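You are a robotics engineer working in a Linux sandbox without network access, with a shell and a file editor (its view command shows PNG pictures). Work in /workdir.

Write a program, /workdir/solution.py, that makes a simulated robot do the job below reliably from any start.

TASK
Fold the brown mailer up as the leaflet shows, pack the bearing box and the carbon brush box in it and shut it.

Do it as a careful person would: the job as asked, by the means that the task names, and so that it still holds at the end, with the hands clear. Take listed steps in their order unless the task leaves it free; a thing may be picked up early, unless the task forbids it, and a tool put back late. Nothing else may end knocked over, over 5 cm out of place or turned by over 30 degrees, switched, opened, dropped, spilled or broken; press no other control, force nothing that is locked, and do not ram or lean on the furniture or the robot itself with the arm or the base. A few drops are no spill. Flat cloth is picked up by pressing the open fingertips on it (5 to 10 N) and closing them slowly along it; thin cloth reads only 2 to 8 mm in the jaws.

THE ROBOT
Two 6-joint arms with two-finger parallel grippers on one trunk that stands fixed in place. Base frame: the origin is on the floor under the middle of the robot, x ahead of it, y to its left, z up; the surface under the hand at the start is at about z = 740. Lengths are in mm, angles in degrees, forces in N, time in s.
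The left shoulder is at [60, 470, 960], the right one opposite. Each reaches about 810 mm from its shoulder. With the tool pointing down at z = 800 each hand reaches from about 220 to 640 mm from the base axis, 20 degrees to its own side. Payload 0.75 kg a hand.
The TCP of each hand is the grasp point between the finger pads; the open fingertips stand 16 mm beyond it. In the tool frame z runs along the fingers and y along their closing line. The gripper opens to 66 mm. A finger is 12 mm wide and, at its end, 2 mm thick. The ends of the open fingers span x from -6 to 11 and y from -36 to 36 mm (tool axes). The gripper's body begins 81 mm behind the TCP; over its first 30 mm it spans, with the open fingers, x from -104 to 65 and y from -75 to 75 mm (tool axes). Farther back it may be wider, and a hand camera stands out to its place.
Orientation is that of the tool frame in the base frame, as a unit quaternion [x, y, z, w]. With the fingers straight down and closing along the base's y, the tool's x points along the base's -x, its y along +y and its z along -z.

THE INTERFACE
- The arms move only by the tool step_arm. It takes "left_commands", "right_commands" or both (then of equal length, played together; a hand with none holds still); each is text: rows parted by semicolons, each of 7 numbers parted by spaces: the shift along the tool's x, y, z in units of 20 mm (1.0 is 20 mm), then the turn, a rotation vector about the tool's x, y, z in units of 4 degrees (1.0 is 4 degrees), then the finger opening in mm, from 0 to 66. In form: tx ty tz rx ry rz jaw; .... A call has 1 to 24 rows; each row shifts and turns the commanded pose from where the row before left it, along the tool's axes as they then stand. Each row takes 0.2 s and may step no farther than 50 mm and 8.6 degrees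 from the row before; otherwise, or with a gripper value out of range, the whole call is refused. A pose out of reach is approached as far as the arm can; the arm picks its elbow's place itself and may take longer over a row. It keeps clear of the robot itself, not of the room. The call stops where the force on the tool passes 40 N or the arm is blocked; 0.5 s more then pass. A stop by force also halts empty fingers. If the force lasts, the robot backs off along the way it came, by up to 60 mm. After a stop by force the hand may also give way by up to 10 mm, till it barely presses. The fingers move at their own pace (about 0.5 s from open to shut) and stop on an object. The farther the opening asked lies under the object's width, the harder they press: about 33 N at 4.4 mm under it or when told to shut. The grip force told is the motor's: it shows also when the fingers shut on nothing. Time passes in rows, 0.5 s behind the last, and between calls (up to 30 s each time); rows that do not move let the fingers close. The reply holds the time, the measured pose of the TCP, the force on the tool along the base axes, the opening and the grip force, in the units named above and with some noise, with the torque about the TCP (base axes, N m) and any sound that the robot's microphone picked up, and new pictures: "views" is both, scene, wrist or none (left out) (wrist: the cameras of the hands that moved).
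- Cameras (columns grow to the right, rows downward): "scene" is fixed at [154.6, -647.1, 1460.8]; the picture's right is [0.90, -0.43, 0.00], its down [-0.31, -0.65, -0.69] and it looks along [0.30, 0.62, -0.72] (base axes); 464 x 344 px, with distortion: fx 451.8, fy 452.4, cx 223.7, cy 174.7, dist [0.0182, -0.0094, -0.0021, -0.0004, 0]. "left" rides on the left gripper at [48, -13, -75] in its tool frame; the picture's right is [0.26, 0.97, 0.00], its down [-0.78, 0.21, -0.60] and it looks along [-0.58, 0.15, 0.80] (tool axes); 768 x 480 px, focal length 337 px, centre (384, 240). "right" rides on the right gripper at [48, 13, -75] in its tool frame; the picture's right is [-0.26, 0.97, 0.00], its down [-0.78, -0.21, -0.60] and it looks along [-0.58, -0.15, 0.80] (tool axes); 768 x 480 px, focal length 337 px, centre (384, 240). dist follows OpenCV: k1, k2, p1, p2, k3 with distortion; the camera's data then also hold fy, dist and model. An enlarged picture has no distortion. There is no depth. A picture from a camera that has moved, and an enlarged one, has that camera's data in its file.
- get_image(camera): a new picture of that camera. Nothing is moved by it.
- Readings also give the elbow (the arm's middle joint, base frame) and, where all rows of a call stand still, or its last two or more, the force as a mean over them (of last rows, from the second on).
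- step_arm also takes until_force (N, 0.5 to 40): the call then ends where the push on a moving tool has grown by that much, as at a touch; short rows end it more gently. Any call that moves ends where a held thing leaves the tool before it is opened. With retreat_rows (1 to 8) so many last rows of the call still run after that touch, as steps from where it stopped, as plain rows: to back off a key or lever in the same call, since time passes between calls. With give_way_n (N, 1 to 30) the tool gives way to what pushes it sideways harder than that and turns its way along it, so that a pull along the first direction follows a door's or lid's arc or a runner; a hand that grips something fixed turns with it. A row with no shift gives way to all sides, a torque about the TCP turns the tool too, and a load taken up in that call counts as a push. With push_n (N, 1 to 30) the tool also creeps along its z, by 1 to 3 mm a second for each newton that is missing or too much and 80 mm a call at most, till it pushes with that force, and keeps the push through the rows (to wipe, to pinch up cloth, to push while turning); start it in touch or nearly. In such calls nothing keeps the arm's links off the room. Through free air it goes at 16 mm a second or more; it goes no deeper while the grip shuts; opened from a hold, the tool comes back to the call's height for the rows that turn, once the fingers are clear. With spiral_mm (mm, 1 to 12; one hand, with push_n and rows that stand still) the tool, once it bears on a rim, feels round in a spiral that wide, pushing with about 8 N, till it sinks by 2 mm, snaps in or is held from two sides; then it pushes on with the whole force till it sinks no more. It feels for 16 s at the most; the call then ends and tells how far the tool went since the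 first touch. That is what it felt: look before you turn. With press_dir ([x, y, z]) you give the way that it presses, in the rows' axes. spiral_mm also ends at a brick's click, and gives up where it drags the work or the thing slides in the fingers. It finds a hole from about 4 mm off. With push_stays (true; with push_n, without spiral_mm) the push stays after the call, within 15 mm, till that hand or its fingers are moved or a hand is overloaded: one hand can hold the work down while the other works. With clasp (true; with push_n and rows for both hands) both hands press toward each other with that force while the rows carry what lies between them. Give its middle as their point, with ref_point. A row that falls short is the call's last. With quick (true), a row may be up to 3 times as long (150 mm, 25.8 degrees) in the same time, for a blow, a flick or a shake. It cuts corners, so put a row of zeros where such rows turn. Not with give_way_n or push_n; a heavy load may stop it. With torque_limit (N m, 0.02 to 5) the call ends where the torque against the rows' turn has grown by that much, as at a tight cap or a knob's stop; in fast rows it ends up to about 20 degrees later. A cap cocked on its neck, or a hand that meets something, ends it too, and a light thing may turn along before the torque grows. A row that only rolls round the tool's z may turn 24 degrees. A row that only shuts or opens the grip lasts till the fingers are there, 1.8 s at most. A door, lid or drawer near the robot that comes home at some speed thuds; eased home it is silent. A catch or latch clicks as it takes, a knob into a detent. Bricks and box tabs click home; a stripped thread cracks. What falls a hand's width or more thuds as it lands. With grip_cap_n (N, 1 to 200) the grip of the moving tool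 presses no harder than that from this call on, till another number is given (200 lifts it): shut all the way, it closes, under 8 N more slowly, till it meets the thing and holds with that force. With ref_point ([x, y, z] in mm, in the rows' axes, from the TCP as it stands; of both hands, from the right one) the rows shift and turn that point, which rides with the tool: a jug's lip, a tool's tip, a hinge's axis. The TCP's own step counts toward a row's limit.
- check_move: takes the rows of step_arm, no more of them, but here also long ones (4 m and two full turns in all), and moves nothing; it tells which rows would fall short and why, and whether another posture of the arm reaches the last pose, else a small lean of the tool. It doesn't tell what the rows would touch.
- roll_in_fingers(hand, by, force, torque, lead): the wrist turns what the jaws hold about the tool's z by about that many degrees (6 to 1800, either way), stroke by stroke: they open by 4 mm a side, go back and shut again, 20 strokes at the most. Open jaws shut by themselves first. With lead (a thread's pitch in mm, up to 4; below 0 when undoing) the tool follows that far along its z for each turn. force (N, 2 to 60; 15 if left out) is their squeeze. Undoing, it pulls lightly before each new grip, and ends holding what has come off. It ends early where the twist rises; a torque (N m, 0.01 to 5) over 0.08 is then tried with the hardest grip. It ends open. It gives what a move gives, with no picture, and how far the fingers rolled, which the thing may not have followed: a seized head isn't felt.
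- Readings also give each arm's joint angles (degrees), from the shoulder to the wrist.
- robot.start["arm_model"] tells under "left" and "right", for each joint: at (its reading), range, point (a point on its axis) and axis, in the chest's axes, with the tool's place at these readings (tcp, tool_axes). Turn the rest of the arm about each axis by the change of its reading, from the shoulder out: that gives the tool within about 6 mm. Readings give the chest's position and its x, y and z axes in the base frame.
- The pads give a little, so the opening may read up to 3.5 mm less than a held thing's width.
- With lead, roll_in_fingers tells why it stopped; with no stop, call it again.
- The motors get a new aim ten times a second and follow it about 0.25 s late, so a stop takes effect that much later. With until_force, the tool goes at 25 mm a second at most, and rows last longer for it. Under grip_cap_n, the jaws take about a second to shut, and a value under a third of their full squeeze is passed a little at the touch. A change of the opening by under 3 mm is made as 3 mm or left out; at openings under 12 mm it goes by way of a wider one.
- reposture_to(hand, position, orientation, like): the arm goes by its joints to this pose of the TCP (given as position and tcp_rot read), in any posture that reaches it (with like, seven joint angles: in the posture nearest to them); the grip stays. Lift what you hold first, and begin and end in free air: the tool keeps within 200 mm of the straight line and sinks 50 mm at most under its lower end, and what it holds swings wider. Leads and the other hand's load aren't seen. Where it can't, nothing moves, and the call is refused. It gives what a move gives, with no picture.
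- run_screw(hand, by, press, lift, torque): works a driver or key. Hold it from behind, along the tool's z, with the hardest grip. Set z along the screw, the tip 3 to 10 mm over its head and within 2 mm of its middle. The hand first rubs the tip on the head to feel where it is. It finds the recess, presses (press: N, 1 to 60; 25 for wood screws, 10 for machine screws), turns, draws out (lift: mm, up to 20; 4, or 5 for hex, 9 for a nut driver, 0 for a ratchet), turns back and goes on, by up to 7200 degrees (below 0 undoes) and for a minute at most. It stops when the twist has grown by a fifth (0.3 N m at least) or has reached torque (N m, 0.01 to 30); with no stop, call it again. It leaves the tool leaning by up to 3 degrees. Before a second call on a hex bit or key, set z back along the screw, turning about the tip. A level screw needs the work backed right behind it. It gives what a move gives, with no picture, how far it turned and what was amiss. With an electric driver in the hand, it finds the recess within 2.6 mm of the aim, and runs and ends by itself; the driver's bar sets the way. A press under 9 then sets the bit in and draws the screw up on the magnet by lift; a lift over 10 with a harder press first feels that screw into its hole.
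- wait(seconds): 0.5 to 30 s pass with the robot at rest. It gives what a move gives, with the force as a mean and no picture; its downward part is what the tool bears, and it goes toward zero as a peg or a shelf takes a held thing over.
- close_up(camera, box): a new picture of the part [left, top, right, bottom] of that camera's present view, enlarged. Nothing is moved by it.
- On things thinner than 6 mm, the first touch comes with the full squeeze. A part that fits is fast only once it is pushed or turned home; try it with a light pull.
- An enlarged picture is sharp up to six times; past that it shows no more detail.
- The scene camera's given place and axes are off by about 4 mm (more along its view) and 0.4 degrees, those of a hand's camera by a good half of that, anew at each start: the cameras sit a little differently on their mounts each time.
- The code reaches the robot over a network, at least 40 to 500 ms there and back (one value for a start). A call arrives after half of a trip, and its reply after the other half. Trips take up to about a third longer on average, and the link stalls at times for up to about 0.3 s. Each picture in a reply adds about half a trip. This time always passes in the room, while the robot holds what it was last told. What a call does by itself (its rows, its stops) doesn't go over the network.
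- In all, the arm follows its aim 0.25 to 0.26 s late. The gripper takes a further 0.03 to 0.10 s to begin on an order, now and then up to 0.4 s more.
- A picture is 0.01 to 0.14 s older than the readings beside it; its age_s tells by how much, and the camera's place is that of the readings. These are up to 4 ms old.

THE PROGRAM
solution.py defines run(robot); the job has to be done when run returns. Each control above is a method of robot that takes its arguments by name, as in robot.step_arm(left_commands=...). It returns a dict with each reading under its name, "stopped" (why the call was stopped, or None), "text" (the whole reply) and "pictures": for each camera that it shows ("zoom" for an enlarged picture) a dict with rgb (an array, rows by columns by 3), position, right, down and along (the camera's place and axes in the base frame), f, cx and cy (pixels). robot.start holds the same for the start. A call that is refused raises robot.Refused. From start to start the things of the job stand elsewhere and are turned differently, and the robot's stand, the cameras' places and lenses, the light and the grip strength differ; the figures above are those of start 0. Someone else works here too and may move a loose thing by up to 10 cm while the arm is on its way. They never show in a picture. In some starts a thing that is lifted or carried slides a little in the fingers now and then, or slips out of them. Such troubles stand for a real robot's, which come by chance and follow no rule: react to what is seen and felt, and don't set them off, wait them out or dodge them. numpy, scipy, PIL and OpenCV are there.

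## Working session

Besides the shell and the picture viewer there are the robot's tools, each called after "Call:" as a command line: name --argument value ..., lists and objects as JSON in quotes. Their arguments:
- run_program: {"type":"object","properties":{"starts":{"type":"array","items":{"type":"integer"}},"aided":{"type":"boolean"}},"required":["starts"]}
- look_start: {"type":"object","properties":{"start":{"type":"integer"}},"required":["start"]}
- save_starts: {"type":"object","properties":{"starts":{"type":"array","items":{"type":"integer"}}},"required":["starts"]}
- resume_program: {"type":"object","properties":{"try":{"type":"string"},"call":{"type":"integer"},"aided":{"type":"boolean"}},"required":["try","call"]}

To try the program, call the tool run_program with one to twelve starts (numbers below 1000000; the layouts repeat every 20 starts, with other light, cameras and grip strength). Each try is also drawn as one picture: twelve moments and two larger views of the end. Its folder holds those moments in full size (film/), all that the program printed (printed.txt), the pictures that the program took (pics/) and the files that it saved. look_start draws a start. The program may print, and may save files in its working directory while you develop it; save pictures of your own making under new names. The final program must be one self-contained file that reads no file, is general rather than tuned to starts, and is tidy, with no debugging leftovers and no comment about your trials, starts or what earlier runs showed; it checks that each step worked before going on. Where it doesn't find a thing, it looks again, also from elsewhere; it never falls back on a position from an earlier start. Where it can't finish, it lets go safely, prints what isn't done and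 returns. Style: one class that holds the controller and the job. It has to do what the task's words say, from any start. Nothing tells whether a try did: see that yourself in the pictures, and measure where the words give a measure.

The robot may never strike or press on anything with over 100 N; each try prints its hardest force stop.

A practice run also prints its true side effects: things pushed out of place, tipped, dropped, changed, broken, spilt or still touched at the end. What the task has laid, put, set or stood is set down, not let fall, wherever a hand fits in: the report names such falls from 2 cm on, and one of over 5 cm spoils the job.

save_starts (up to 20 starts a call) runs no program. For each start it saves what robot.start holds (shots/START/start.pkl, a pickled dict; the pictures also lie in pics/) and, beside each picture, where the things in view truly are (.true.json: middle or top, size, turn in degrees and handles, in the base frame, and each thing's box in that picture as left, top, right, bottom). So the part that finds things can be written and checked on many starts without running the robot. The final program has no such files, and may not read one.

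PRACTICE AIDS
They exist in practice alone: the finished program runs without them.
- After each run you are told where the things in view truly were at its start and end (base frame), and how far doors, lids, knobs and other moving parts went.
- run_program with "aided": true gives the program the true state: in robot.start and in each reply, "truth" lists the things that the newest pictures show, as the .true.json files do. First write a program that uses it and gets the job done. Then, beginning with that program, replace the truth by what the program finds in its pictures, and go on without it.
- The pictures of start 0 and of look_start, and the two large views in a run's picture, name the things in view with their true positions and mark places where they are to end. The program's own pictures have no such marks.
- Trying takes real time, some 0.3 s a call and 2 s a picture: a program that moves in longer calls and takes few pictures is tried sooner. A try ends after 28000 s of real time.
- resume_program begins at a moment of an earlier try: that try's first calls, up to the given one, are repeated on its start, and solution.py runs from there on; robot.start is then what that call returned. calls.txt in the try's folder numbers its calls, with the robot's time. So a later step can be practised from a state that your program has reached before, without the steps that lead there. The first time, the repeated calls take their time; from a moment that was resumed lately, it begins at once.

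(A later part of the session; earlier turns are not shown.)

```bash
cd /workdir && cat src/3_arms.py src/4_sight.py
```

```text
# -------------------------------------------------------------------- the robot

class MailerPacker:
    """The controller of both arms and the job.

    A waypoint is a frame of the tool in the base frame, the opening that the jaws are told, and a force to push with.
    """

    def __init__(self, robot):
        self.robot, self.reply, self.model = robot, dict(robot.start), {}
        chest = vec(0, 0, round(robot.start["chest position"][2]))
        for hand in HANDS:
            arm = robot.start["arm_model"][hand]
            self.model[hand] = dict(zero=np.array(arm["at"])[JOINTS], range=np.array(arm["range"])[JOINTS],
                                    points=np.array(arm["point"])[JOINTS] + chest, axes=[unit(arm["axis"][j]) for j in JOINTS],
                                    tool=frame(square(np.array(arm["tool_axes"]).T), arm["tcp"] + chest))
        self.errors = {hand: np.zeros(len(ARM_SPREAD)) for hand in HANDS}
        self.bias = {hand: np.zeros(6) for hand in HANDS}
        self.way = {hand: np.zeros(6) for hand in HANDS}
        self.jaw = {hand: 66.0 for hand in HANDS}
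        self.command, self.goal, self.sprung, self.force = {}, {}, {}, {}
        self.halt()
        self.box, self.site, self.sites, self.lead, self.bench = on_bench(370, 0, -90), None, {}, None, []
        self.angles = dict.fromkeys(MAILER["panels"], 0.0)
        self.seen, self.rocked = dict(self.angles), False
        self.grey, self.views, self.parked, self.goods = {}, {}, {}, {}
        self.calibrated, self.cleared, self.pressed, self.clicks, self.tries = False, set(), set(), 0, 0

    # ---------------------------------------------------------------- the arms' model

    def chain(self, hand, q, errors=None):
        """The tool's frame, the joints' axes and points on them: as the motors reckon, or with the arm's errors."""
        model, T, axes, points = self.model[hand], np.eye(4), np.zeros((6, 3)), np.zeros((6, 3))
        if errors is not None:
            q, middle = q + errors[:6], frame(p=(350, 0, 800))
            T = middle @ nudge(errors[6:12]) @ inverse(middle)
        for j, (axis, point) in enumerate(zip(model["axes"], model["points"])):
            if errors is not None and j in (2, 4):
                T = T @ frame(p=unit(point - model["points"][j // 2]) * errors[17 + j // 2])
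            axes[j], points[j] = T[:3, :3] @ axis, apply(T, point)
            T = T @ about(axis, point, q[j] - model["zero"][j])
        return T @ model["tool"], axes, points

    def solve(self, hand, T, q, margin=6):
        """Joint readings near q that truly bring the tool to T and keep that margin from their stops, or None."""
        low, high = self.model[hand]["range"].T
        for _ in range(40):
            now, axes, points = self.chain(hand, q, self.errors[hand])
            miss = np.r_[T[:3, 3] - now[:3, 3], 3 * turn_of(T[:3, :3] @ now[:3, :3].T)]
            if np.abs(miss).max() < 0.02:
                return q if np.all((q > low + margin) & (q < high - margin)) else None
            J = np.c_[np.radians(np.cross(axes, now[:3, 3] - points)), 3 * axes].T
            step = np.linalg.solve(J.T @ J + 1e-3 * np.eye(6), J.T @ miss)
            q = q + step * min(1, 15 / np.abs(step).max())
        return None

    def joints(self, hand):
        """The joint readings, sharpened by the finer reading of the tool's place."""
        q = np.array(self.reply[hand + "_joint angles"])[JOINTS]
        T, axes, points = self.chain(hand, q)
        J = np.radians(np.cross(axes, T[:3, 3] - points))
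        return q + J @ np.linalg.solve(J.T @ J + 6 * np.eye(3), np.array(self.reply[hand + "_position"]) - T[:3, 3])

    def tool(self, hand):
        """Where the tool truly is."""
        return self.chain(hand, self.joints(hand), self.errors[hand])[0]

    def aimed(self, hand):
        """Where the tool was last meant to go."""
        return self.chain(hand, self.goal[hand], self.errors[hand])[0]

    def eye(self, hand, q, errors):
        return self.chain(hand, q, errors)[0] @ nudge(errors[12:18]) @ MOUNT[hand]

    def order(self, hand, q, force):
        """Makes q the arm's goal; gives the command that brings it there against its weight, its friction and a push."""
        T, axes, points = self.chain(hand, q)

        def levers(at):
            return np.cross(axes, at - points) / 1000

        masses = (1.0, 1, points[1:3].mean(0)), (0.94, 2, points[2:5:2].mean(0)), (1.125, 5, apply(T, [-10, 0, -110]))
        weight = sum((np.arange(6) <= joint) * -9.81 * kg * levers(at)[:, 2] for kg, joint, at in masses)
        push = levers(apply(T, TIP)) @ force
        sprung = q + push / STIFFNESS
        self.way[hand] = np.clip(self.way[hand] + (sprung - self.sprung[hand]) / 0.06, -1, 1)
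        self.goal[hand], self.sprung[hand], self.force[hand] = q, sprung, force
        friction = self.way[hand] * (FRICTION[0] + FRICTION[1] * np.abs(weight - push))
        reading = force + np.linalg.lstsq(np.c_[levers(apply(T, TIP)), axes], friction * STIFFNESS, rcond=0.01)[0][:3]
        excess = np.clip((np.linalg.norm(reading) - MOST_READING) / (np.linalg.norm(force) + 1e-9), 0, 0.5)
        return self.chain(hand, sprung + friction - excess * push / STIFFNESS - SAG[0] - SAG[1] * weight - self.bias[hand])[0]

    # ---------------------------------------------------------------- moving

    def call(self, name, **arguments):
        reply = getattr(self.robot, name)(**arguments)
        self.reply.update(reply)
        self.clicks += str(reply.get("heard")).count("click")
        return reply

    def halt(self):
        """After a stop, both arms hold the pose that they are in."""
        for hand in HANDS:
            self.sprung[hand], self.way[hand] = self.joints(hand), np.zeros(6)
            self.command[hand] = self.order(hand, self.sprung[hand], NO_FORCE)

    def swing(self, hand, q):
        """Goes by the joints to q."""
        start, before = self.goal[hand], self.command[hand]
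        T = self.command[hand] = self.order(hand, q, NO_FORCE)
        try:
            reply = self.call("reposture_to", hand=hand, position=T[:3, 3].tolist(), orientation=to_quaternion(T[:3, :3]).tolist(),
                              like=np.insert(q, 2, 0).tolist())
        except self.robot.Refused:
            self.command[hand] = before
            self.play({hand: [(row, self.jaw[hand], NO_FORCE) for row in np.linspace(start, q, int(np.abs(q - start).max() / 4) + 2)]})
            return
        if reply["stopped"]:
            self.halt()
            raise Failed(f"the {hand} arm was stopped: {reply['stopped']}")

    def track(self, hand, waypoints, step):
        """Rows of joint readings, jaw and force along straight lines through the waypoints."""
        q, here, before, rows = self.goal[hand], self.aimed(hand), self.force[hand], []
        for T, jaw, force in waypoints:
            gap = offset_of(inverse(here) @ T)
            count = int(np.ceil(max(np.linalg.norm(gap[:3]) / step, np.linalg.norm(gap[3:]) / min(5.0, step * 0.6),
                                    np.linalg.norm(force - before) / 6, 1e-3)))
            for part in np.linspace(0, 1, count + 1)[1:]:
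                after = self.solve(hand, blend(here, T, part), q, 2)
                if after is None or np.abs(after - q).max() > 60:
                    raise Failed(f"the {hand} hand can't reach {np.round(T[:3, 3])}")
                rows += [(row, jaw, before + (force - before) * part)
                         for row in np.linspace(q, after, int(np.abs(after - q).max() / 12) + 2)[1:]]
                q = after
            here, before = T, force
        return rows

    def play(self, tracks, gripping=False, patience=3, **options):
        """Runs the tracks of one hand or both; when gripping, only as long as the hold lasts. Tells if they ran to their end."""
        texts, sources, commands = {hand: [] for hand in tracks}, [], []
        for k in range(max(map(len, tracks.values()))):
            orders = {}
            for hand, rows in tracks.items():
                q, self.jaw[hand], force = rows[min(k, len(rows) - 1)]
                orders[hand] = self.order(hand, q, force)
            gaps = np.array([offset_of(inverse(self.command[hand]) @ T) for hand, T in orders.items()])
            for left in range(int((np.linalg.norm(gaps.reshape(-1, 2, 3), axis=2) / (48, 8.2)).max()) + 1, 0, -1):
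                for hand, T in orders.items():
                    after = blend(self.command[hand], T, 1 / left)
                    gap, self.command[hand] = offset_of(inverse(self.command[hand]) @ after), after
                    texts[hand].append(" ".join(f"{value:.5f}" for value in (*gap[:3] / 20, *gap[3:] / 4, self.jaw[hand])))
                sources.append(k)
                commands.append(dict(self.command))
        for k in range(0, len(sources), 24):
            reply = self.call("step_arm", **{hand + "_commands": ";".join(rows[k:k + 24]) for hand, rows in texts.items()}, **options)
            if not reply["stopped"]:
                if "out of reach" in reply["text"]:
                    self.halt()
                    self.command = commands[:k + 24][-1]
                    raise Failed("a move was out of reach")
                continue
            holds = {hand: [(self.goal[hand], self.jaw[hand], self.force[hand])] for hand in set(HANDS) - set(tracks) if self.force[hand].any()}
            self.halt()
            if holds:
                self.play(holds)
            row, slipped = re.search(r"row (\d+)", reply["stopped"]), "left the tool" in reply["stopped"]
            if slipped and gripping:
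                return False
            if not (row and patience and (slipped or any(f"({hand} hand)" in reply["stopped"] for hand in holds))):
                raise Failed(f"a move was stopped: {reply['stopped']}")
            done = sources[k + int(row[1]) - 1]
            return self.play({hand: rows[min(done, len(rows) - 1):] for hand, rows in tracks.items()}, gripping, patience - 1, **options)
        return True

    def move(self, hand, waypoints, step=25, stay=0, **options):
        """Moves a hand through the waypoints by so many mm a row, and stays at the last one for so many rows."""
        rows = self.track(hand, waypoints, step)
        return self.play({hand: rows + rows[-1:] * stay}, **options)

    def sweep(self, hand, pose, keys, step=10):
        """Moves a hand through the waypoints that pose makes of rows of numbers, which pass evenly through the keys."""
        for a, b in zip(keys, keys[1:]):
            self.move(hand, [pose(*row) for row in np.linspace(a, b, 5)[1:]], step)

    def settle(self, hand):
        """In free air: learns the joints' bias and corrects until the fingertips are where they were meant to be."""
        goal = self.goal[hand]
        for _ in range(3):
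            if np.linalg.norm(apply(self.tool(hand) - self.aimed(hand), TIP)) < 0.8:
                return
            q = self.sprung[hand] = self.joints(hand)
            self.bias[hand] = np.clip(self.bias[hand] + 0.3 * np.clip(q - goal, -0.3, 0.3), -0.25, 0.25)
            self.play({hand: [(goal, self.jaw[hand], NO_FORCE)]})

    def bear(self, hand, waypoint, weight, along=NO_FORCE, **options):
        """Goes to the waypoint bearing down with that weight, and corrects the push by what the last move felt."""
        push, felt = -self.force[hand][2], self.reply[hand + "_force"][2]
        push = np.clip(push + 0.6 * (weight - felt), weight - 7, weight + 11) if push else 0.8 * weight
        return self.move(hand, [(*waypoint[:2], along - push * EZ)], 2.5, **options)

    def press(self, hand, waypoint, most):
        """Pushes down harder until the fingertips are as low as the waypoint."""
        T, jaw, force = waypoint
        for _ in range(5):
            high = apply(self.tool(hand) - T, TIP)[2]
            if high < 1 or force[2] <= -most:
                return
            force = vec(*force[:2], max(-most, force[2] - min(1.3 * high, 7)))
            self.move(hand, [(T, jaw, force)])

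    def withdraw(self, hand):
        """Stops pushing, lifts the fingertips a little and draws them back."""
        here = self.aimed(hand), self.jaw[hand], NO_FORCE
        self.move(hand, [here, above(here, 12)], 5)
        self.move(hand, [above(here, 50, 70)])

    def grip(self, hand):
        """The width of what the jaws squeeze; 0 if they don't."""
        return self.reply[hand + "_grip_width"] if self.reply[hand + "_finger_force"] > 1.5 else 0

    # ---------------------------------------------------------------- finding ways

    def at(self, hand, tip, z, x, jaw=0.0, finger=None, force=NO_FORCE):
        """Waypoint with a fingertip at tip, all in the mailer's frame; finger points to the side of the one that is meant."""
        mirror = vec(SIDE[hand], 1, 1)
        R = aim(mirror * z, mirror * x)
        point = TIP + (0 if finger is None else EY * np.sign(R[:, 1] @ (mirror * finger)) * jaw / 2)
        return self.box @ frame(R, mirror * tip - R @ point), jaw, self.box[:3, :3] @ (mirror * force)

    def point(self, hand, tip, azimuth, tilt, roll=0, force=NO_FORCE):
        """Waypoint with the shut fingertips at tip and the wrist toward azimuth; unrolled, the camera is underneath."""
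        z = lean(azimuth, tilt)
        return self.at(hand, tip, z, turn(-z * roll) @ heading(azimuth, 90), force=force)

    def posture(self, hand, waypoints):
        """Joint readings at the first waypoint from which the arm can pass through them all, or None."""
        T, side = waypoints[0][0], SIDE[hand]
        _, shoulder, elbow, _, wrist, _ = self.model[hand]["points"]
        upper, fore, line = np.linalg.norm(elbow - shoulder), np.linalg.norm(wrist - elbow), apply(T, WRIST) - shoulder
        length, level = min(np.linalg.norm(line), upper + fore - 1), unit(np.cross(EZ, line))
        dip = np.arccos(min(1, (length ** 2 + fore ** 2 - upper ** 2) / (2 * length * fore)))
        forearm = turn(level * np.degrees(dip)) @ unit(line)
        hinge = unit(np.cross(forearm, T[:3, 2]))
        roll, pitch = side * angle_from(level, hinge, forearm), angle_from(forearm, T[:3, 2], hinge)
        spin = side * angle_from(hinge, T[:3, 1], T[:3, 2])
        for flip in (0, 180) if abs(roll) < 100 else (180, 0):
            q = first = self.solve(hand, T, vec(45, 30, 100, wrap(roll + flip), -pitch if flip else pitch, wrap(spin + flip)))
            for waypoint in waypoints[1:]:
                q = None if q is None else self.solve(hand, waypoint[0], q)
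            if q is not None:
                return first
        return None

    def strain(self, hand, waypoints):
        """By how many mm the waypoints overstretch the arm or bring the gripper too near the robot's stand."""
        frames = [waypoint[0] for waypoint in waypoints]
        reach = max(np.linalg.norm((apply(T, WRIST) - self.model[hand]["points"][0])[:2]) for T in frames)
        return max(reach - 540, 16 - min((apply(T, BODY)[:, ::2] - STAND).max(1).min() for T in frames))

    def best_way(self, ways, course):
        """Of the ways (hand first) to run a course, the one that strains the arm least."""
        for way in sorted(ways, key=lambda way: self.strain(way[0], course(*way))):
            if self.posture(way[0], course(*way)) is not None:
                return way
        raise Failed("no hand can reach the work")

    def obstacles(self, hand):
        """Points on the mailer, as last seen and as it is expected, and points on the other arm."""
        T, _, joints = self.chain(OTHER[hand], self.goal[OTHER[hand]], self.errors[OTHER[hand]])
        return (apply(self.box, np.unique(np.r_[surface(self.seen), surface(self.angles)].round(), axis=0)),
                np.r_[apply(T, SHELL), np.linspace(joints[2], joints[4], 12)])

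    def room(self, hand, q, obstacles):
        """How far the arm at q keeps from what lies on the bench, and from each set of points."""
        T, _, joints = self.chain(hand, q, self.errors[hand])
        wrist, forearm = joints[4], joints[2] - joints[4]
        gaps = [apply(T, SHELL)[:, 2].min() - TABLE - 30]
        for points in obstacles:
            local = apply(inverse(T), points)[:, None]
            gripper = np.linalg.norm(local - np.clip(local, BLOCKS[:, ::2], BLOCKS[:, 1::2]), axis=2).min()
            along = np.clip((points - wrist) @ forearm / (forearm @ forearm), 0, 1)
            gaps.append(min(gripper, np.linalg.norm(points - wrist - along[:, None] * forearm, axis=1).min() - 40))
        return np.array(gaps)

    def travel(self, hand, waypoints):
        """Swings to the first of the waypoints, if need be by way of places higher up and farther out, and sets the jaws."""
        start, goal, obstacles = self.goal[hand], self.posture(hand, waypoints), self.obstacles(hand)
        if goal is None:
            raise Failed(f"the {hand} hand can't reach its work")
        need = np.minimum(28, np.minimum(self.room(hand, start, obstacles), self.room(hand, goal, obstacles)) - 3)

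        def detours(q):
            T = self.chain(hand, q, self.errors[hand])[0]
            found = [self.solve(hand, frame(p=(x, -SIDE[hand] * y, z)) @ T, q)
                     for x, y, z in ((0, 0, 70), (-20, 100, 50), (-50, 50, 160), (-30, 210, 110))]
            return [[]] + [[q] for q in found if q is not None]

        def slack(route):
            legs = [np.linspace(a, b, int(np.abs(b - a).max() / 5) + 2) for a, b in zip([start] + route, route)]
            return min((self.room(hand, q, obstacles) - need).min() for q in np.concatenate(legs))

        best, route = slack([goal]), [goal]
        if best < 0:
            for other in sorted((a + b + [goal] for a, b in product(detours(start), detours(goal))), key=len)[1:]:
                best, route = max((best, route), (slack(other), other), key=lambda found: found[0])
                if best >= 0:
                    break
        self.parked.pop(hand, None)
        for q in route:
            self.swing(hand, q)
        if self.jaw[hand] != waypoints[0][1]:
            self.move(hand, waypoints[:1], stay=2)

    # ---------------------------------------------------------------- looking

    def picture(self, hand):
        self.call("wait", seconds=0.5)
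        picture = self.call("get_image", camera=hand)["pictures"][hand]
        view = dict(picture, rgb=np.asarray(picture["rgb"], np.float32), eye=self.eye(hand, self.joints(hand), self.errors[hand]))
        if hand not in self.grey:
            self.grey[hand] = bench_colour(view)
        return dict(view, grey=self.grey[hand])

    def visit(self, hand, waypoint):
        """Takes a picture from the waypoint; gives None if the hand can't get there safely."""
        q = self.posture(hand, [waypoint])
        if q is None or abs(q[4]) < 10 or self.strain(hand, [waypoint]) > 30 or self.room(hand, q, self.obstacles(hand)).min() < 15:
            return None
        self.travel(hand, [waypoint])
        return self.picture(hand)

    def park(self, hand):
        """Takes the hand out of the way, to where its camera sees the mailer from the side."""
        y = np.clip(self.box[1, 3], -70, 70)
        post = looking(hand, vec(330, y - 300 * SIDE[hand], 1075), vec(385, y, TABLE + 50), EZ)
        if hand not in self.parked or not near(self.parked[hand], post[0], 25, 5):
            self.travel(hand, [post])
            self.parked[hand] = post[0]

    def survey(self):
        for hand in sorted(HANDS, key=lambda hand: hand in self.parked):
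            self.park(hand)
        self.views = {hand: self.picture(hand) for hand in HANDS}

    def fit(self, views, worked):
        """Fits the mailer to the views, as it lies on its floor or has rocked back onto its lid; tells if that was clear."""
        creases = [25 if name in worked or angle != self.seen[name] else 3 if name == "back" else 1.5
                   for name, angle in self.angles.items()]
        hinge, back, found = vec(0, 56.5, 0), self.angles["back"], []
        for (shift, twist), rocked in product(((12, 5), (50, 20)), (False, True) if 5 < back < 50 else (False,)):
            rock = about(EX, hinge, -back * rocked)
            pose, angles, share, _ = locate(MAILER, views, self.box @ rock, [shift, shift, 0, 2.4 * rocked, 0, twist, *creases],
                                            self.angles, self.box @ frame(p=hinge * (back < 50)))
            found.append((share, on_bench(*place_of(pose @ inverse(rock))), angles, rocked))
            if share > 0.8:
                break
        share, *state = max(found, key=lambda fit: fit[0])
        if share > 0.6:
            self.box, self.angles, self.rocked = state
            self.seen = dict(self.angles)
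        return share > 0.6

    def look(self, worked=()):
        """Finds how the mailer stands and how its creases are bent, above all those that were worked on."""
        self.survey()
        views = list(self.views.values())
        if self.fit(views, worked):
            return
        for hand in HANDS:
            views += filter(None, [self.visit(hand, looking(hand, vec(240, -140 * SIDE[hand], 1090), self.box[:3, 3], EZ))])
            self.park(hand)
        self.survey()
        if not self.fit(views, worked) and not self.fit(views, self.angles):
            raise Failed("the mailer can't be made out")

    def check_unmoved(self, hand):
        """While the hand is at work, the other one checks, if it is parked, that nobody has moved the mailer."""
        if OTHER[hand] in self.parked and not self.rocked:
            before = self.views[OTHER[hand]]
            old, new = (tint(view, "brown")["votes"] for view in (before, self.picture(OTHER[hand])))
            mailer = shadow(before, MAILER, self.box @ np.array(list(fold(self.seen).values())), 0.25)
            if min((mailer * (old > 0.4) * (new < -0.4)).sum(), ((old < -0.4) * (new > 0.4)).sum()) > 0.02 * mailer.sum():
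                raise Failed("the mailer has been moved")

    def calibrate(self):
        """Learns the errors of both arms from how the flat blank looks from many sides."""
        self.errors, sights = {hand: np.zeros(len(ARM_SPREAD)) for hand in HANDS}, []

        def note(hand, view):
            guesses = [self.box] if sights else (locate(MAILER, [view], on_bench(360, 0, yaw), [70, 70, 0, 0, 0, 15])[0]
                                                 for yaw in range(-90, 270, 45))
            for guess in guesses:
                pose, _, share, information = locate(MAILER, [view], guess, [12, 12, 12, 4, 4, 4], pivot=view["eye"])
                if share > 0.7:
                    doubt = np.linalg.inv(information) / 4 + np.diag([0.25] * 3 + [0.06] * 3) ** 2
                    sights.append((hand, self.joints(hand), inverse(pose) @ view["eye"], np.linalg.cholesky(np.linalg.inv(doubt)).T))
                    return self.adjust(sights, guess)

        self.survey()
        for hand in HANDS:
            note(hand, self.views[hand])
        for hand in HANDS:
            x, y, mirror = self.box[0, 3], np.clip(self.box[1, 3], -100, 100), vec(1, SIDE[hand], 1)
            for eye, target, up in VANTAGES:
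                view = self.visit(hand, looking(hand, mirror * eye + (0, y / 3, TABLE), mirror * (*target, 0) + (x, y, TABLE),
                                                mirror * heading(up, 90)))
                if view:
                    note(hand, view)
            self.park(hand)
            self.views[hand] = self.picture(hand)
            self.check_unmoved(hand)
            if sum(sight[0] == hand for sight in sights) < 5:
                raise Failed(f"the {hand} camera saw too little of the mailer")
        self.calibrated = True

    def adjust(self, sights, box):
        """Fits the arms' errors and the blank's place to the sights: hand, joint readings, eye in the blank's frame, weights."""
        def unpack(x):
            return dict(zip(HANDS, x[3:].reshape(2, -1))), box @ nudge(np.r_[x[:2], 0, 0, 0, x[2]])

        def misses(x):
            errors, pose = unpack(x)
            return np.concatenate([x / np.r_[60, 60, 10, ARM_SPREAD, ARM_SPREAD]]
                                  + [weights @ offset_of(inverse(self.eye(hand, q, errors[hand])) @ pose @ eye)
                                     for hand, q, eye, weights in sights])

        x = np.r_[0, 0, 0, self.errors["left"], self.errors["right"]]
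        now = misses(x)
        slopes = np.stack([(misses(x + 0.01 * e) - now) / 0.01 for e in np.eye(len(x))], 1)
        for _ in range(3):
            x = x - np.linalg.lstsq(slopes, misses(x), rcond=None)[0]
        self.errors, self.box = unpack(x)

    def look_down(self, hand, x, y):
        """Takes a picture of the bench so far ahead and to the hand's side, if it can."""
        target = vec(x, -y * SIDE[hand], TABLE)
        return self.visit(hand, looking(hand, target + (-130, 0, 320), target, -EX))

    def find(self, name):
        """Looks over the bench for a small box, first on its own side."""
        shape, own, _ = GOODS[name]
        for hand, place in product((own, OTHER[own]), ((490, 290), (400, 230), (430, 400), (560, 380), (540, 160), (340, 120))):
            view = self.look_down(hand, *place)
            self.goods[name] = view and spot(shape, view, 0)
            if self.goods[name] is not None:
                return
        raise Failed(f"the {name} can't be found")
```

```bash
cd /workdir && sed -n 1,330p src/5_job.py
```

```text
    # ---------------------------------------------------------------- working the card

    def hold(self, hand, x, y, azimuth, tilt, roll=0, weight=25, z=None):
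        """Holds the mailer down with the shut fingertips."""
        down = self.point(hand, vec(x, y, z or BOARD + 5 * cos_sin(tilt)[1]), azimuth, tilt, roll)
        way = [above(down, 50, 70), above(down, 12), down]
        self.travel(hand, way)
        self.move(hand, way[:2], grip_cap_n=200)
        self.check_unmoved(hand)
        self.move(hand, [down], 4)
        for _ in range(3):
            self.bear(hand, down, weight)
            if abs(self.reply[hand + "_force"][2] - weight) < 3:
                break

    def start_crease(self, sites, out, length, squeeze=18, weight=27, drag=4):
        """Lifts a flat panel: one fingertip presses inside its crease, the other pinches its edge, and the hand rolls.

        A site is a hand and a point of the edge, which lies by length from the crease in the direction out."""
        def pose(hand, edge, facing, angle, shift=0, up=0, push=0):
            c, s = cos_sin(angle)
            along, rise = 64 - length + length * c, length * s - BOARD
            z = turn(np.cross(out, EZ) * np.degrees(np.arctan2(rise, along))) @ -EZ
            return self.at(hand, edge + (shift - 64) * out + (BOARD + up - min(0, length * s)) * EZ, z,
                           facing * np.cross(out, EZ), np.hypot(along, rise), -out, -push * EZ)

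        def course(*way):
            return [pose(*way, 0, 5, 110)] + [pose(*way, angle) for angle in range(0, 55, 9)]

        way = self.best_way([(*site, facing) for site in sites for facing in (1, -1)], course)
        hand, roll = way[0], partial(pose, *way)
        inward = -self.box[:3, :3] @ (out * (SIDE[hand], 1, 1))
        self.travel(hand, course(*way))
        self.move(hand, [roll(-2, 5, 40), roll(-2, 5, 6)], grip_cap_n=squeeze * (1, 1, 0.7, 1.3)[self.tries % 4])
        self.check_unmoved(hand)
        self.settle(hand)
        self.move(hand, [roll(-2, 5, 0, 4), roll(-2, -4, 0, 4)], 2)
        short = max(0, apply(self.aimed(hand) - self.tool(hand), TIP) @ inward)
        self.move(hand, [roll(-2, -4 - short, 0, 4), roll(-2, -3, 0, 4)], 2)
        self.bear(hand, roll(1, -3), weight)
        self.bear(hand, (roll(2, -3)[0], 54), weight, drag * inward, stay=2)
        play = roll(2)[1] - self.grip(hand)
        for angle in range(6, 55, 4):
            T, jaw, _ = roll(angle, -3)
            if play > 8 or not self.bear(hand, (T, jaw - play - 6), weight, drag * inward, gripping=True) or not self.grip(hand):
                break
        here = self.aimed(hand), min(66, self.reply[hand + "_grip_width"] + 4), -14 * EZ
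        self.move(hand, [here], stay=1, grip_cap_n=200)
        self.move(hand, [above(here, 8)], 5)
        self.move(hand, [roll(angle, 0, 40)], 15)
        self.move(hand, [roll(angle / 2, 0, 110)], 15)

    def drag(self):
        """Pinches the strip of floor between two slots and slides the blank toward its site, as far as one hand can."""
        def pose(hand, side, wrist, x=0, z=1.5, jaw=25, push=2, part=0):
            T, jaw, force = self.at(hand, vec(86.5 * side - 4.7 * wrist + x, 0, z + 2.4), lean(90 - 90 * wrist, 27), wrist * EX,
                                    jaw, force=-push * EZ)
            return blend(self.box, self.site, part) @ inverse(self.box) @ T, jaw, force

        def course(hand, *grasp):
            path = [pose(hand, *grasp, 0, 90, 54)] + [pose(hand, *grasp, part=part) for part in np.linspace(0, 1, 11)]
            while path and (self.strain(hand, path) > 0 or self.posture(hand, path) is None):
                path.pop()
            return path

        way, path = max((((hand, side, wrist), course(hand, side, wrist)) for wrist, side, hand in product((1, -1), (1, -1), HANDS)),
                        key=lambda found: len(found[1]))
        if len(path) < 3:
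            raise Failed("no hand can slide the blank")
        hand, grasp = way[0], partial(pose, *way)
        self.travel(hand, path)
        self.move(hand, [grasp(0, z, 54, 0) for z in (30, 8)])
        self.check_unmoved(hand)
        self.settle(hand)
        self.move(hand, [grasp(0, 3, 54, 0)] + [grasp(x, 1.5, 54, 6) for x in (0, -5, 5, 0)], 3)
        self.move(hand, [grasp(push=6)], stay=4, grip_cap_n=16)
        if self.grip(hand) > 30:
            self.move(hand, path[1:], 8, gripping=True)
            self.box = on_bench(*place_of(self.aimed(hand) @ inverse(path[1][0]) @ self.box))
        here = self.aimed(hand), 50, -3 * EZ
        self.move(hand, [here], stay=2, grip_cap_n=200)
        self.move(hand, [above(here, 10)], 3)
        self.move(hand, [above(here, 80)])

    def shift(self):
        """Takes the mailer by its front wall and slides it to its site."""
        def pose(hand, part, z, jaw):
            T, jaw, force = self.at(hand, vec(35, -56.5, z), lean(0, 8), EX, jaw)
            return blend(self.box, self.site, part) @ inverse(self.box) @ T, jaw, force

        def course(hand):
            return [pose(hand, 0, 110, 50)] + [pose(hand, part, 35, 0) for part in np.linspace(0, 1, 6)]

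        hand, = self.best_way([(hand,) for hand in HANDS], course)
        self.travel(hand, course(hand))
        self.move(hand, [pose(hand, 0, z, 50) for z in (110, 70)], 15)
        self.check_unmoved(hand)
        self.move(hand, [pose(hand, 0, 35, 50)], 15)
        self.settle(hand)
        self.move(hand, course(hand)[1:2], stay=5, grip_cap_n=16)
        self.move(hand, course(hand)[1:], 8)
        self.settle(hand)
        self.box = self.site
        self.move(hand, [pose(hand, 1, 35, 40)], stay=1, grip_cap_n=200)
        self.move(hand, [pose(hand, 1, 110, 40)], 15)

    def front_wall(self, hand):
        """Scoops the front wall up with one of the open fingers and bends it far over, so that it springs back upright."""
        def pose(angle, reach, tilt, jaw, push=0):
            c, s = cos_sin(angle)
            z = turn(EY * np.interp(angle, (45, 120), (0, 18))) @ turn(EX * tilt) @ -EZ
            return self.at(hand, vec(60, -56.5 - reach * c - 1.5 * s, 1.5 + reach * s - 1.5 * c), z, EX, jaw, -EY, push * vec(0, s, c))

        keys = [(2, 62, 23, 66, 0), (2, 47, 25, 66, 0), (22, 45, 28, 66, 3), (45, 44, 28, 60, 4), (90, 42, 20, 40, 5),
                (120, 44, 15, 30, 6), (138, 46, 10, 20, 6), (148.5 + 3 * self.tries, 46, 8, 20, 12)]
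        way = [pose(60, 110, 15, 66), pose(20, 68, 20, 66), pose(*keys[0])]
        if self.seen["front"] > 55:
            keys = keys_from(keys, self.seen["front"] - 25)
            way = [above(pose(*keys[0]), up) for up in (70, 0)]
        self.hold(OTHER[hand], 55, 15, 20, 42)
        self.travel(hand, way + [pose(*key) for key in keys])
        self.move(hand, way, 12)
        self.sweep(hand, pose, keys, 6)
        self.press(hand, pose(*keys[-1]), 26)
        self.call("wait", seconds=6)
        self.sweep(hand, pose, [keys[-1], (140, 46, 10, 20, 5), (110, 44, 18, 30, 2), (78, 46, 22, 30, 0), (80, 110, 15, 30, 0)])
        self.withdraw(OTHER[hand])
        self.angles.update({"front": 88, "left front ear": -25, "right front ear": -25})

    def behind_lid(self, hand, angle, reach, x, azimuth, tilt, forward=0, down=0):
        """Waypoint of the fingertips on the outside of the back wall and the lid, when these stand at that angle."""
        c, s = cos_sin(angle)
        return self.point(hand, vec(x, 56.5 + reach * c + 3.5 * s, 1.5 + reach * s - 3.5 * c), azimuth, tilt, force=vec(0, -forward, -down))

    def lift_lid(self, hand):
        """Reaches under the lid from the side and sets it upright, while the other hand holds the floor."""
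        pose = partial(self.behind_lid, hand)
        keys = [(6, 115, 165, 10, 50), (6, 115, 119, 10, 50), (20, 115, 116, 18, 62), (35, 110, 100, 28, 76), (55, 105, 70, 30, 80),
                (75, 80, 45, 30, 76), (88, 60, 40, 30, 70), (60, 70, 50, 30, 74), (37, 90, 72, 28, 76), (36, 110, 170, 26, 72)]
        way = [pose(40, 150, 190, 10, 50), pose(*keys[0])]
        self.hold(OTHER[hand], 30, -5, -12, 30, roll=180)
        self.travel(hand, way + [pose(*key) for key in keys])
        self.move(hand, way, 15)
        self.sweep(hand, pose, keys)
        self.withdraw(OTHER[hand])
        self.angles["back"] = 45

    def back_wall(self, hand):
        """Bends the back wall far over the floor, while the other hand holds a side flap."""
        pose = partial(self.behind_lid, hand)
        keys = keys_from([(33, 108, 78, 27, 75, 0, 0), (55, 110, 66, 30, 80, 0, 1), (75, 88, 56, 30, 76, 2, 2), (100, 70, 46, 30, 62, 3, 3),
                          (122, 60, 34, 22, 48, 3, 4), (137, 52, 26, 10, 38, 3, 6), (151 + 3 * self.tries, 47, 24, 0, 30, 1, 12)],
                         np.clip(self.seen["back"] - 12, 33, 70))
        way = [pose(*keys[0][:2], x, *keys[0][3:5]) for x in (170, keys[0][2])]
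        self.hold(OTHER[hand], 115, -12, -8, 49, weight=32)
        self.travel(hand, way + [pose(*key) for key in keys])
        self.move(hand, way, 15)
        self.sweep(hand, pose, keys)
        self.press(hand, pose(*keys[-1]), 18)
        self.call("wait", seconds=6)
        self.sweep(hand, pose, [keys[-1], (140, 50, 35, 10, 35, 0, 4), (110, 55, 45, 25, 52, 0, 0), (70, 60, 60, 30, 66, 0, 0)])
        self.move(hand, [pose(65, 65, 200, 25, 55)])
        self.withdraw(OTHER[hand])
        self.angles.update({"back": 86, "left back ear": -15, "right back ear": -15})

    def pinch_flap(self, hand, name, root, keys):
        """Pushes a flap of an upright wall round with one finger and pinches it against the wall, which the other finger backs."""
        side, name = np.sign(root[1]), f"{hand} {name}"

        def pose(angle, reach, height, azimuth, tilt, clear):
            c, s = cos_sin(angle)
            tip = vec(*root, height) + reach * vec(c, -side * s, 0) + 2 * vec(s, side * c, 0)
            return self.at(hand, tip, lean(azimuth, tilt), heading(azimuth, 90), np.clip(58 + clear - side * tip[1], 0, 66), -side * EY)

        way = [above((pose(*keys[0])[0], 0), up, back) for up, back in ((40, 60), (0, 0))]
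        self.travel(hand, way + [pose(*key) for key in keys])
        self.move(hand, way, 15)
        self.sweep(hand, pose, keys)
        self.call("wait", seconds=4)
        T, jaw, _ = pose(*keys[-1])
        out = T[:3, 1] * np.sign(T[:3, 1] @ self.box[:3, 1] * side)
        self.move(hand, [(frame(p=out * (jaw - width) / 2) @ T, width, NO_FORCE) for width in np.linspace(jaw, 64, 7)[1:]])
        wide = frame(p=out * (jaw - 58) / 2) @ T, 66
        self.move(hand, [above(wide, 0, back) for back in (0, 85)], 12)
        self.angles[name] = 88

    def ears(self, hand):
        """Turns in those of the two ears on the hand's side that still stand out."""
        back, front = (self.seen[f"{hand} {name} ear"] for name in ("back", "front"))
        self.hold(OTHER[hand], 30, -25, -13, 20, roll=194)
        if back < 55:
            self.pinch_flap(hand, "back ear", (90, 56.5), [(min(-52, back - 32), 46, 27, -18, 52, 4), (30, 44, 28, -14, 48, 6), (90, 38, 36, -10, 51, 16),
                                                           (105, 35, 38, -8, 55, 16), (120, 32, 39, -5, 60, 3), (152, 31, 39, -3, 65, -2)])
        if front < 55:
            self.pinch_flap(hand, "front ear", (90, -56.5), [(min(-50, front - 32), 46, 28, 0, 20, 4), (30, 44, 28, 0, 22, 6), (90, 38, 30, 0, 22, 14),
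                                                             (105, 36, 31, 0, 21, 14), (120, 34, 32, 0, 20, 3), (152, 33, 32, 0, 20, -2)])
        self.withdraw(OTHER[hand])

    def side_wall(self, hand):
        """Scoops a side flap up with the outer finger, rolls it over the ears with the inner one and pinches it shut."""
        def pose(finger, outer, top, inner, reach, gap, depth, tilt, roll, jaw, push=0):
            T, z = fold({"right outer": outer, "right top": top, "right inner": inner})["right inner"], lean(0, tilt)
            return self.at(hand, apply(T, [155.1 + reach, -11, -gap]) + depth * z, z, turn(-EZ * roll) @ EY, jaw, finger * EX, push * T[:3, 2])

        def pinch(x, tilt, jaw, push):
            return self.at(hand, vec(x, -11, 15), lean(0, tilt), EY, jaw, force=-push * EZ)

        lift = [(1, 0, 0, 24, 60, 0, 17, 15, 15, 66), (1, 0, 0, 24, 52, 0, 14, 15, 15, 66), (1, 12, 8, 34, 52, 0, 14, 12, 12, 60),
                (1, 35, 14, 42, 38, 0, 0, 12, 8, 40), (1, 65, 14, 44, 38, 0, 0, 12, 4, 26), (1, 92, 14, 44, 38, 0, 0, 12, 4, 26)]
        change = [lift[-2], (1, 38, 2, 25, 38, 4, 0, 12, 8, 40), (1, 38, 2, 25, 38, 4, -40, 12, 8, 40),
                  (-1, 35, 2, 25, 38, 14, -45, 12, 8, 66), (-1, 35, 2, 25, 38, 14, 0, 12, 8, 66)]
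        over = [(-1, 35, 2, 25, 18, 12, 0, 12, 8, 66, 0), (-1, 60, 8, 34, 16, 2, 0, 12, 4, 66, 1), (-1, 90, 15, 42, 14, 1, 0, 12, 0, 66, 6),
                (-1, 90, 45, 42, 14, 1, 0, 12, 0, 66, 8), (-1, 90, 75, 42, 14, 1, 0, 12, 0, 66, 8), (-1, 90, 90, 42, 16, 1, 0, 12, 0, 66, 7),
                (-1, 90, 90, 50, 42, 0, 0, 8, 0, 48, 4), (-1, 90, 90, 72, 44, 0, 0, -2, 0, 26, 3)]
        way = [pose(1, 0, 0, 24, 64, 0, -60, 15, 15, 66), pose(*lift[0])]
        self.hold(OTHER[hand], 28, -25, -13, 20, roll=194)
        self.travel(hand, way + [pose(*key) for key in lift + over])
        self.move(hand, way, 15)
        self.sweep(hand, pose, lift)
        self.move(hand, [pose(*key) for key in change + over[:1]], 15)
        self.sweep(hand, pose, over[:-1], 6)
        self.move(OTHER[hand], [(self.aimed(OTHER[hand]), 0, -15 * EZ)])
        self.sweep(hand, pose, over[-2:], 6)
        self.sweep(hand, pinch, [(85, -2, 20, 0), (86, -2, 3, 0)])
        for _ in range(3):
            self.sweep(hand, pinch, [(86, -2, 3, 0), (89, 10, 3, -2), (90, -4, 3, 10)])
            if self.reply[hand + "_grip_width"] < 12:
                break
        self.sweep(hand, pinch, [(90, -4, 3, 10), (90, -4, 3, 16), (90, 0, 30, 0)])
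        self.move(hand, [above(pinch(90, 0, 30, 0), 85)])
        self.withdraw(OTHER[hand])
        self.angles.update({f"{hand} {name}": 90 for name in ("outer", "top", "inner")})

    def lock_side(self, hand):
        """Presses on top of a rolled side wall, so that its tabs click into the floor's slots."""
        def pose(z, push=0):
            return self.at(hand, vec(87.5, -11, z), -EZ, EY, force=-push * EZ)

        self.travel(hand, [pose(130), pose(58)])
        self.move(hand, [pose(66)])
        self.check_unmoved(hand)
        self.settle(hand)
        self.move(hand, [pose(58, 3), pose(58, 20 + 5 * self.tries)], 3, stay=2)
        self.move(hand, [pose(66)], 5)
        self.move(hand, [pose(130)])
        self.pressed.add(hand)
        self.angles.update({hand + " top": 90, hand + " inner": 90})

    def hold_goods(self, hand):
        """Holds the mailer down by the small box on the hand's own side."""
        self.hold(hand, 33, 0, -90, 25, roll=181, z=21.5)

    def tuck(self):
        """Takes the tuck flap loosely between the fingers, from the side, and turns it about its crease."""
        def pose(angle, lead, x, jaw):
            T = fold({"back": 89, "tuck": angle})["tuck"]
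            return self.at("right", apply(T, [x, 250, 1.5]), -EX, turn(EX * lead) @ T[:3, :3] @ -EY, jaw)

        keys = [(0, 0, 140, 40), (0, 0, 58, 40), (0, 0, 58, 7), (10, 20, 58, 7), (40, 24, 58, 7), (80, 24, 58, 7), (115, 24, 58, 7)]
        self.hold_goods("left")
        self.travel("right", [pose(*key) for key in keys])
        self.sweep("right", pose, keys)
        self.call("wait", seconds=3)
        self.sweep("right", pose, [keys[-1], (62, 5, 58, 7), (58, 0, 58, 28), (58, 0, 140, 28)])
        self.withdraw("left")
        self.angles["tuck"] = 57

    def wing(self, hand):
        self.hold_goods(OTHER[hand])
        self.pinch_flap(hand, "wing", (82, 56.5), [(-25, 36, 103, 0, 70, 4), (30, 36, 103, 0, 70, 4), (90, 35, 104, 0, 70, 8),
                                                   (105, 33, 105, 0, 70, 8), (120, 31, 106, 0, 70, 3), (150, 30, 106, 0, 70, -2)])
        self.withdraw(OTHER[hand])

    def shut(self):
        """One finger leads the lid down while the other bends the tuck flap in behind the front wall."""
        def pose(lid, behind, tilt, jaw, gap=0, back=0, down=0):
            T = fold({"back": 89, "lid": lid})["lid"]
            z = turn(EX * tilt) @ lean(0, np.interp(lid, (0, 54), (28, 15)))
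            return self.at("right", apply(T, [5, 221.1 - behind, -gap]), z, EX, jaw, EY, vec(0, back, -down))

        keys = [(0, 12, 10, 34, 46, 0, 0), (25, 26, 4, 34, 31, -2, 0), (50, 34, 0, 34, 22, -1, 1), (55, 11, 2, 34, 1, 0, 2),
                (56, 17, 16, 34, 0, 2, 2), (56, 22, 27, 29, 0, 5, 2), (65, 22, 34, 29, 0, 5, 2), (73, 22, 39, 29, 0, 5, 3),
                (76, 22, 22, 52, 0, 0, 4), (84, 24, 5, 56, 0, 0, 5), (92, 25, 0, 56, 0, 0, 7)]
        way = [above(pose(*keys[0]), up) for up in (70, 0)]
        self.hold("left", 90, 0, 0, 45, roll=-90, weight=18, z=59)
        self.travel("right", way + [pose(*key) for key in keys])
        self.move("right", way, 15)
        self.sweep("right", pose, keys, 6)
        self.call("wait", seconds=6)
        self.sweep("right", pose, [keys[-1], (92, 25, 0, 56, 15, 0, 0), (92, 25, 0, 56, 90, 0, 0)])
        self.withdraw("left")
        self.angles.update({"lid": 90, "tuck": 88})

    # ---------------------------------------------------------------- the small boxes

    def carry(self, name, target):
        """Takes a small box by its sides and sets it down at the target."""
        shape = GOODS[name][0]
        width, length, _ = shape["size"]
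        R, wide = aim(lean(-90, 12), EY), min(66, width + 20)

        def pose(place, up, jaw=0, ahead=0):
            return place @ frame(R, vec(0, ahead, 6 + up) - R @ TIP), jaw, NO_FORCE

        def turns():
            return [self.goods[name] @ frame(turn(EZ * yaw)) for yaw in range(0, 360, 90 if width == length else 180)]

        def course(hand, start):
            return [pose(start, 115, 66, (28, 0, 50)[self.tries % 3]), pose(start, 0)]

        def set_down(place):
            self.move(hand, [pose(place, -1)], 8, stay=1)
            self.move(hand, [pose(place, 0, width + 7)], stay=2, grip_cap_n=200)
            self.move(hand, [pose(place, 65, width + 7), pose(place, 110, width + 7, -40)], 12)
            self.goods[name] = place

        if self.goods.get(name) is None:
            self.find(name)
        delivery = [pose(target, 85, ahead=-30), pose(target, 0)]
        hands = [hand for hand in HANDS if self.strain(hand, delivery) < 40 and self.posture(hand, delivery) is not None]
        hand, start = self.best_way(list(product(hands, turns())), course)
        self.travel(hand, course(hand, start))
        if start[2, 3] < TABLE + 1:
            self.goods[name] = spot(shape, self.picture(hand), 0, start)
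            if self.goods[name] is None or not any(near(start, place, 25, 20) for place in turns()):
                raise Failed(f"the {name} is no longer where it was")
        start = min(turns(), key=lambda place: np.linalg.norm(place[:3, :3] - start[:3, :3]))
        self.move(hand, [pose(start, 70, wide), pose(start, 30, wide)])
        self.settle(hand)
        self.move(hand, [pose(start, 0, wide)], 8)
```

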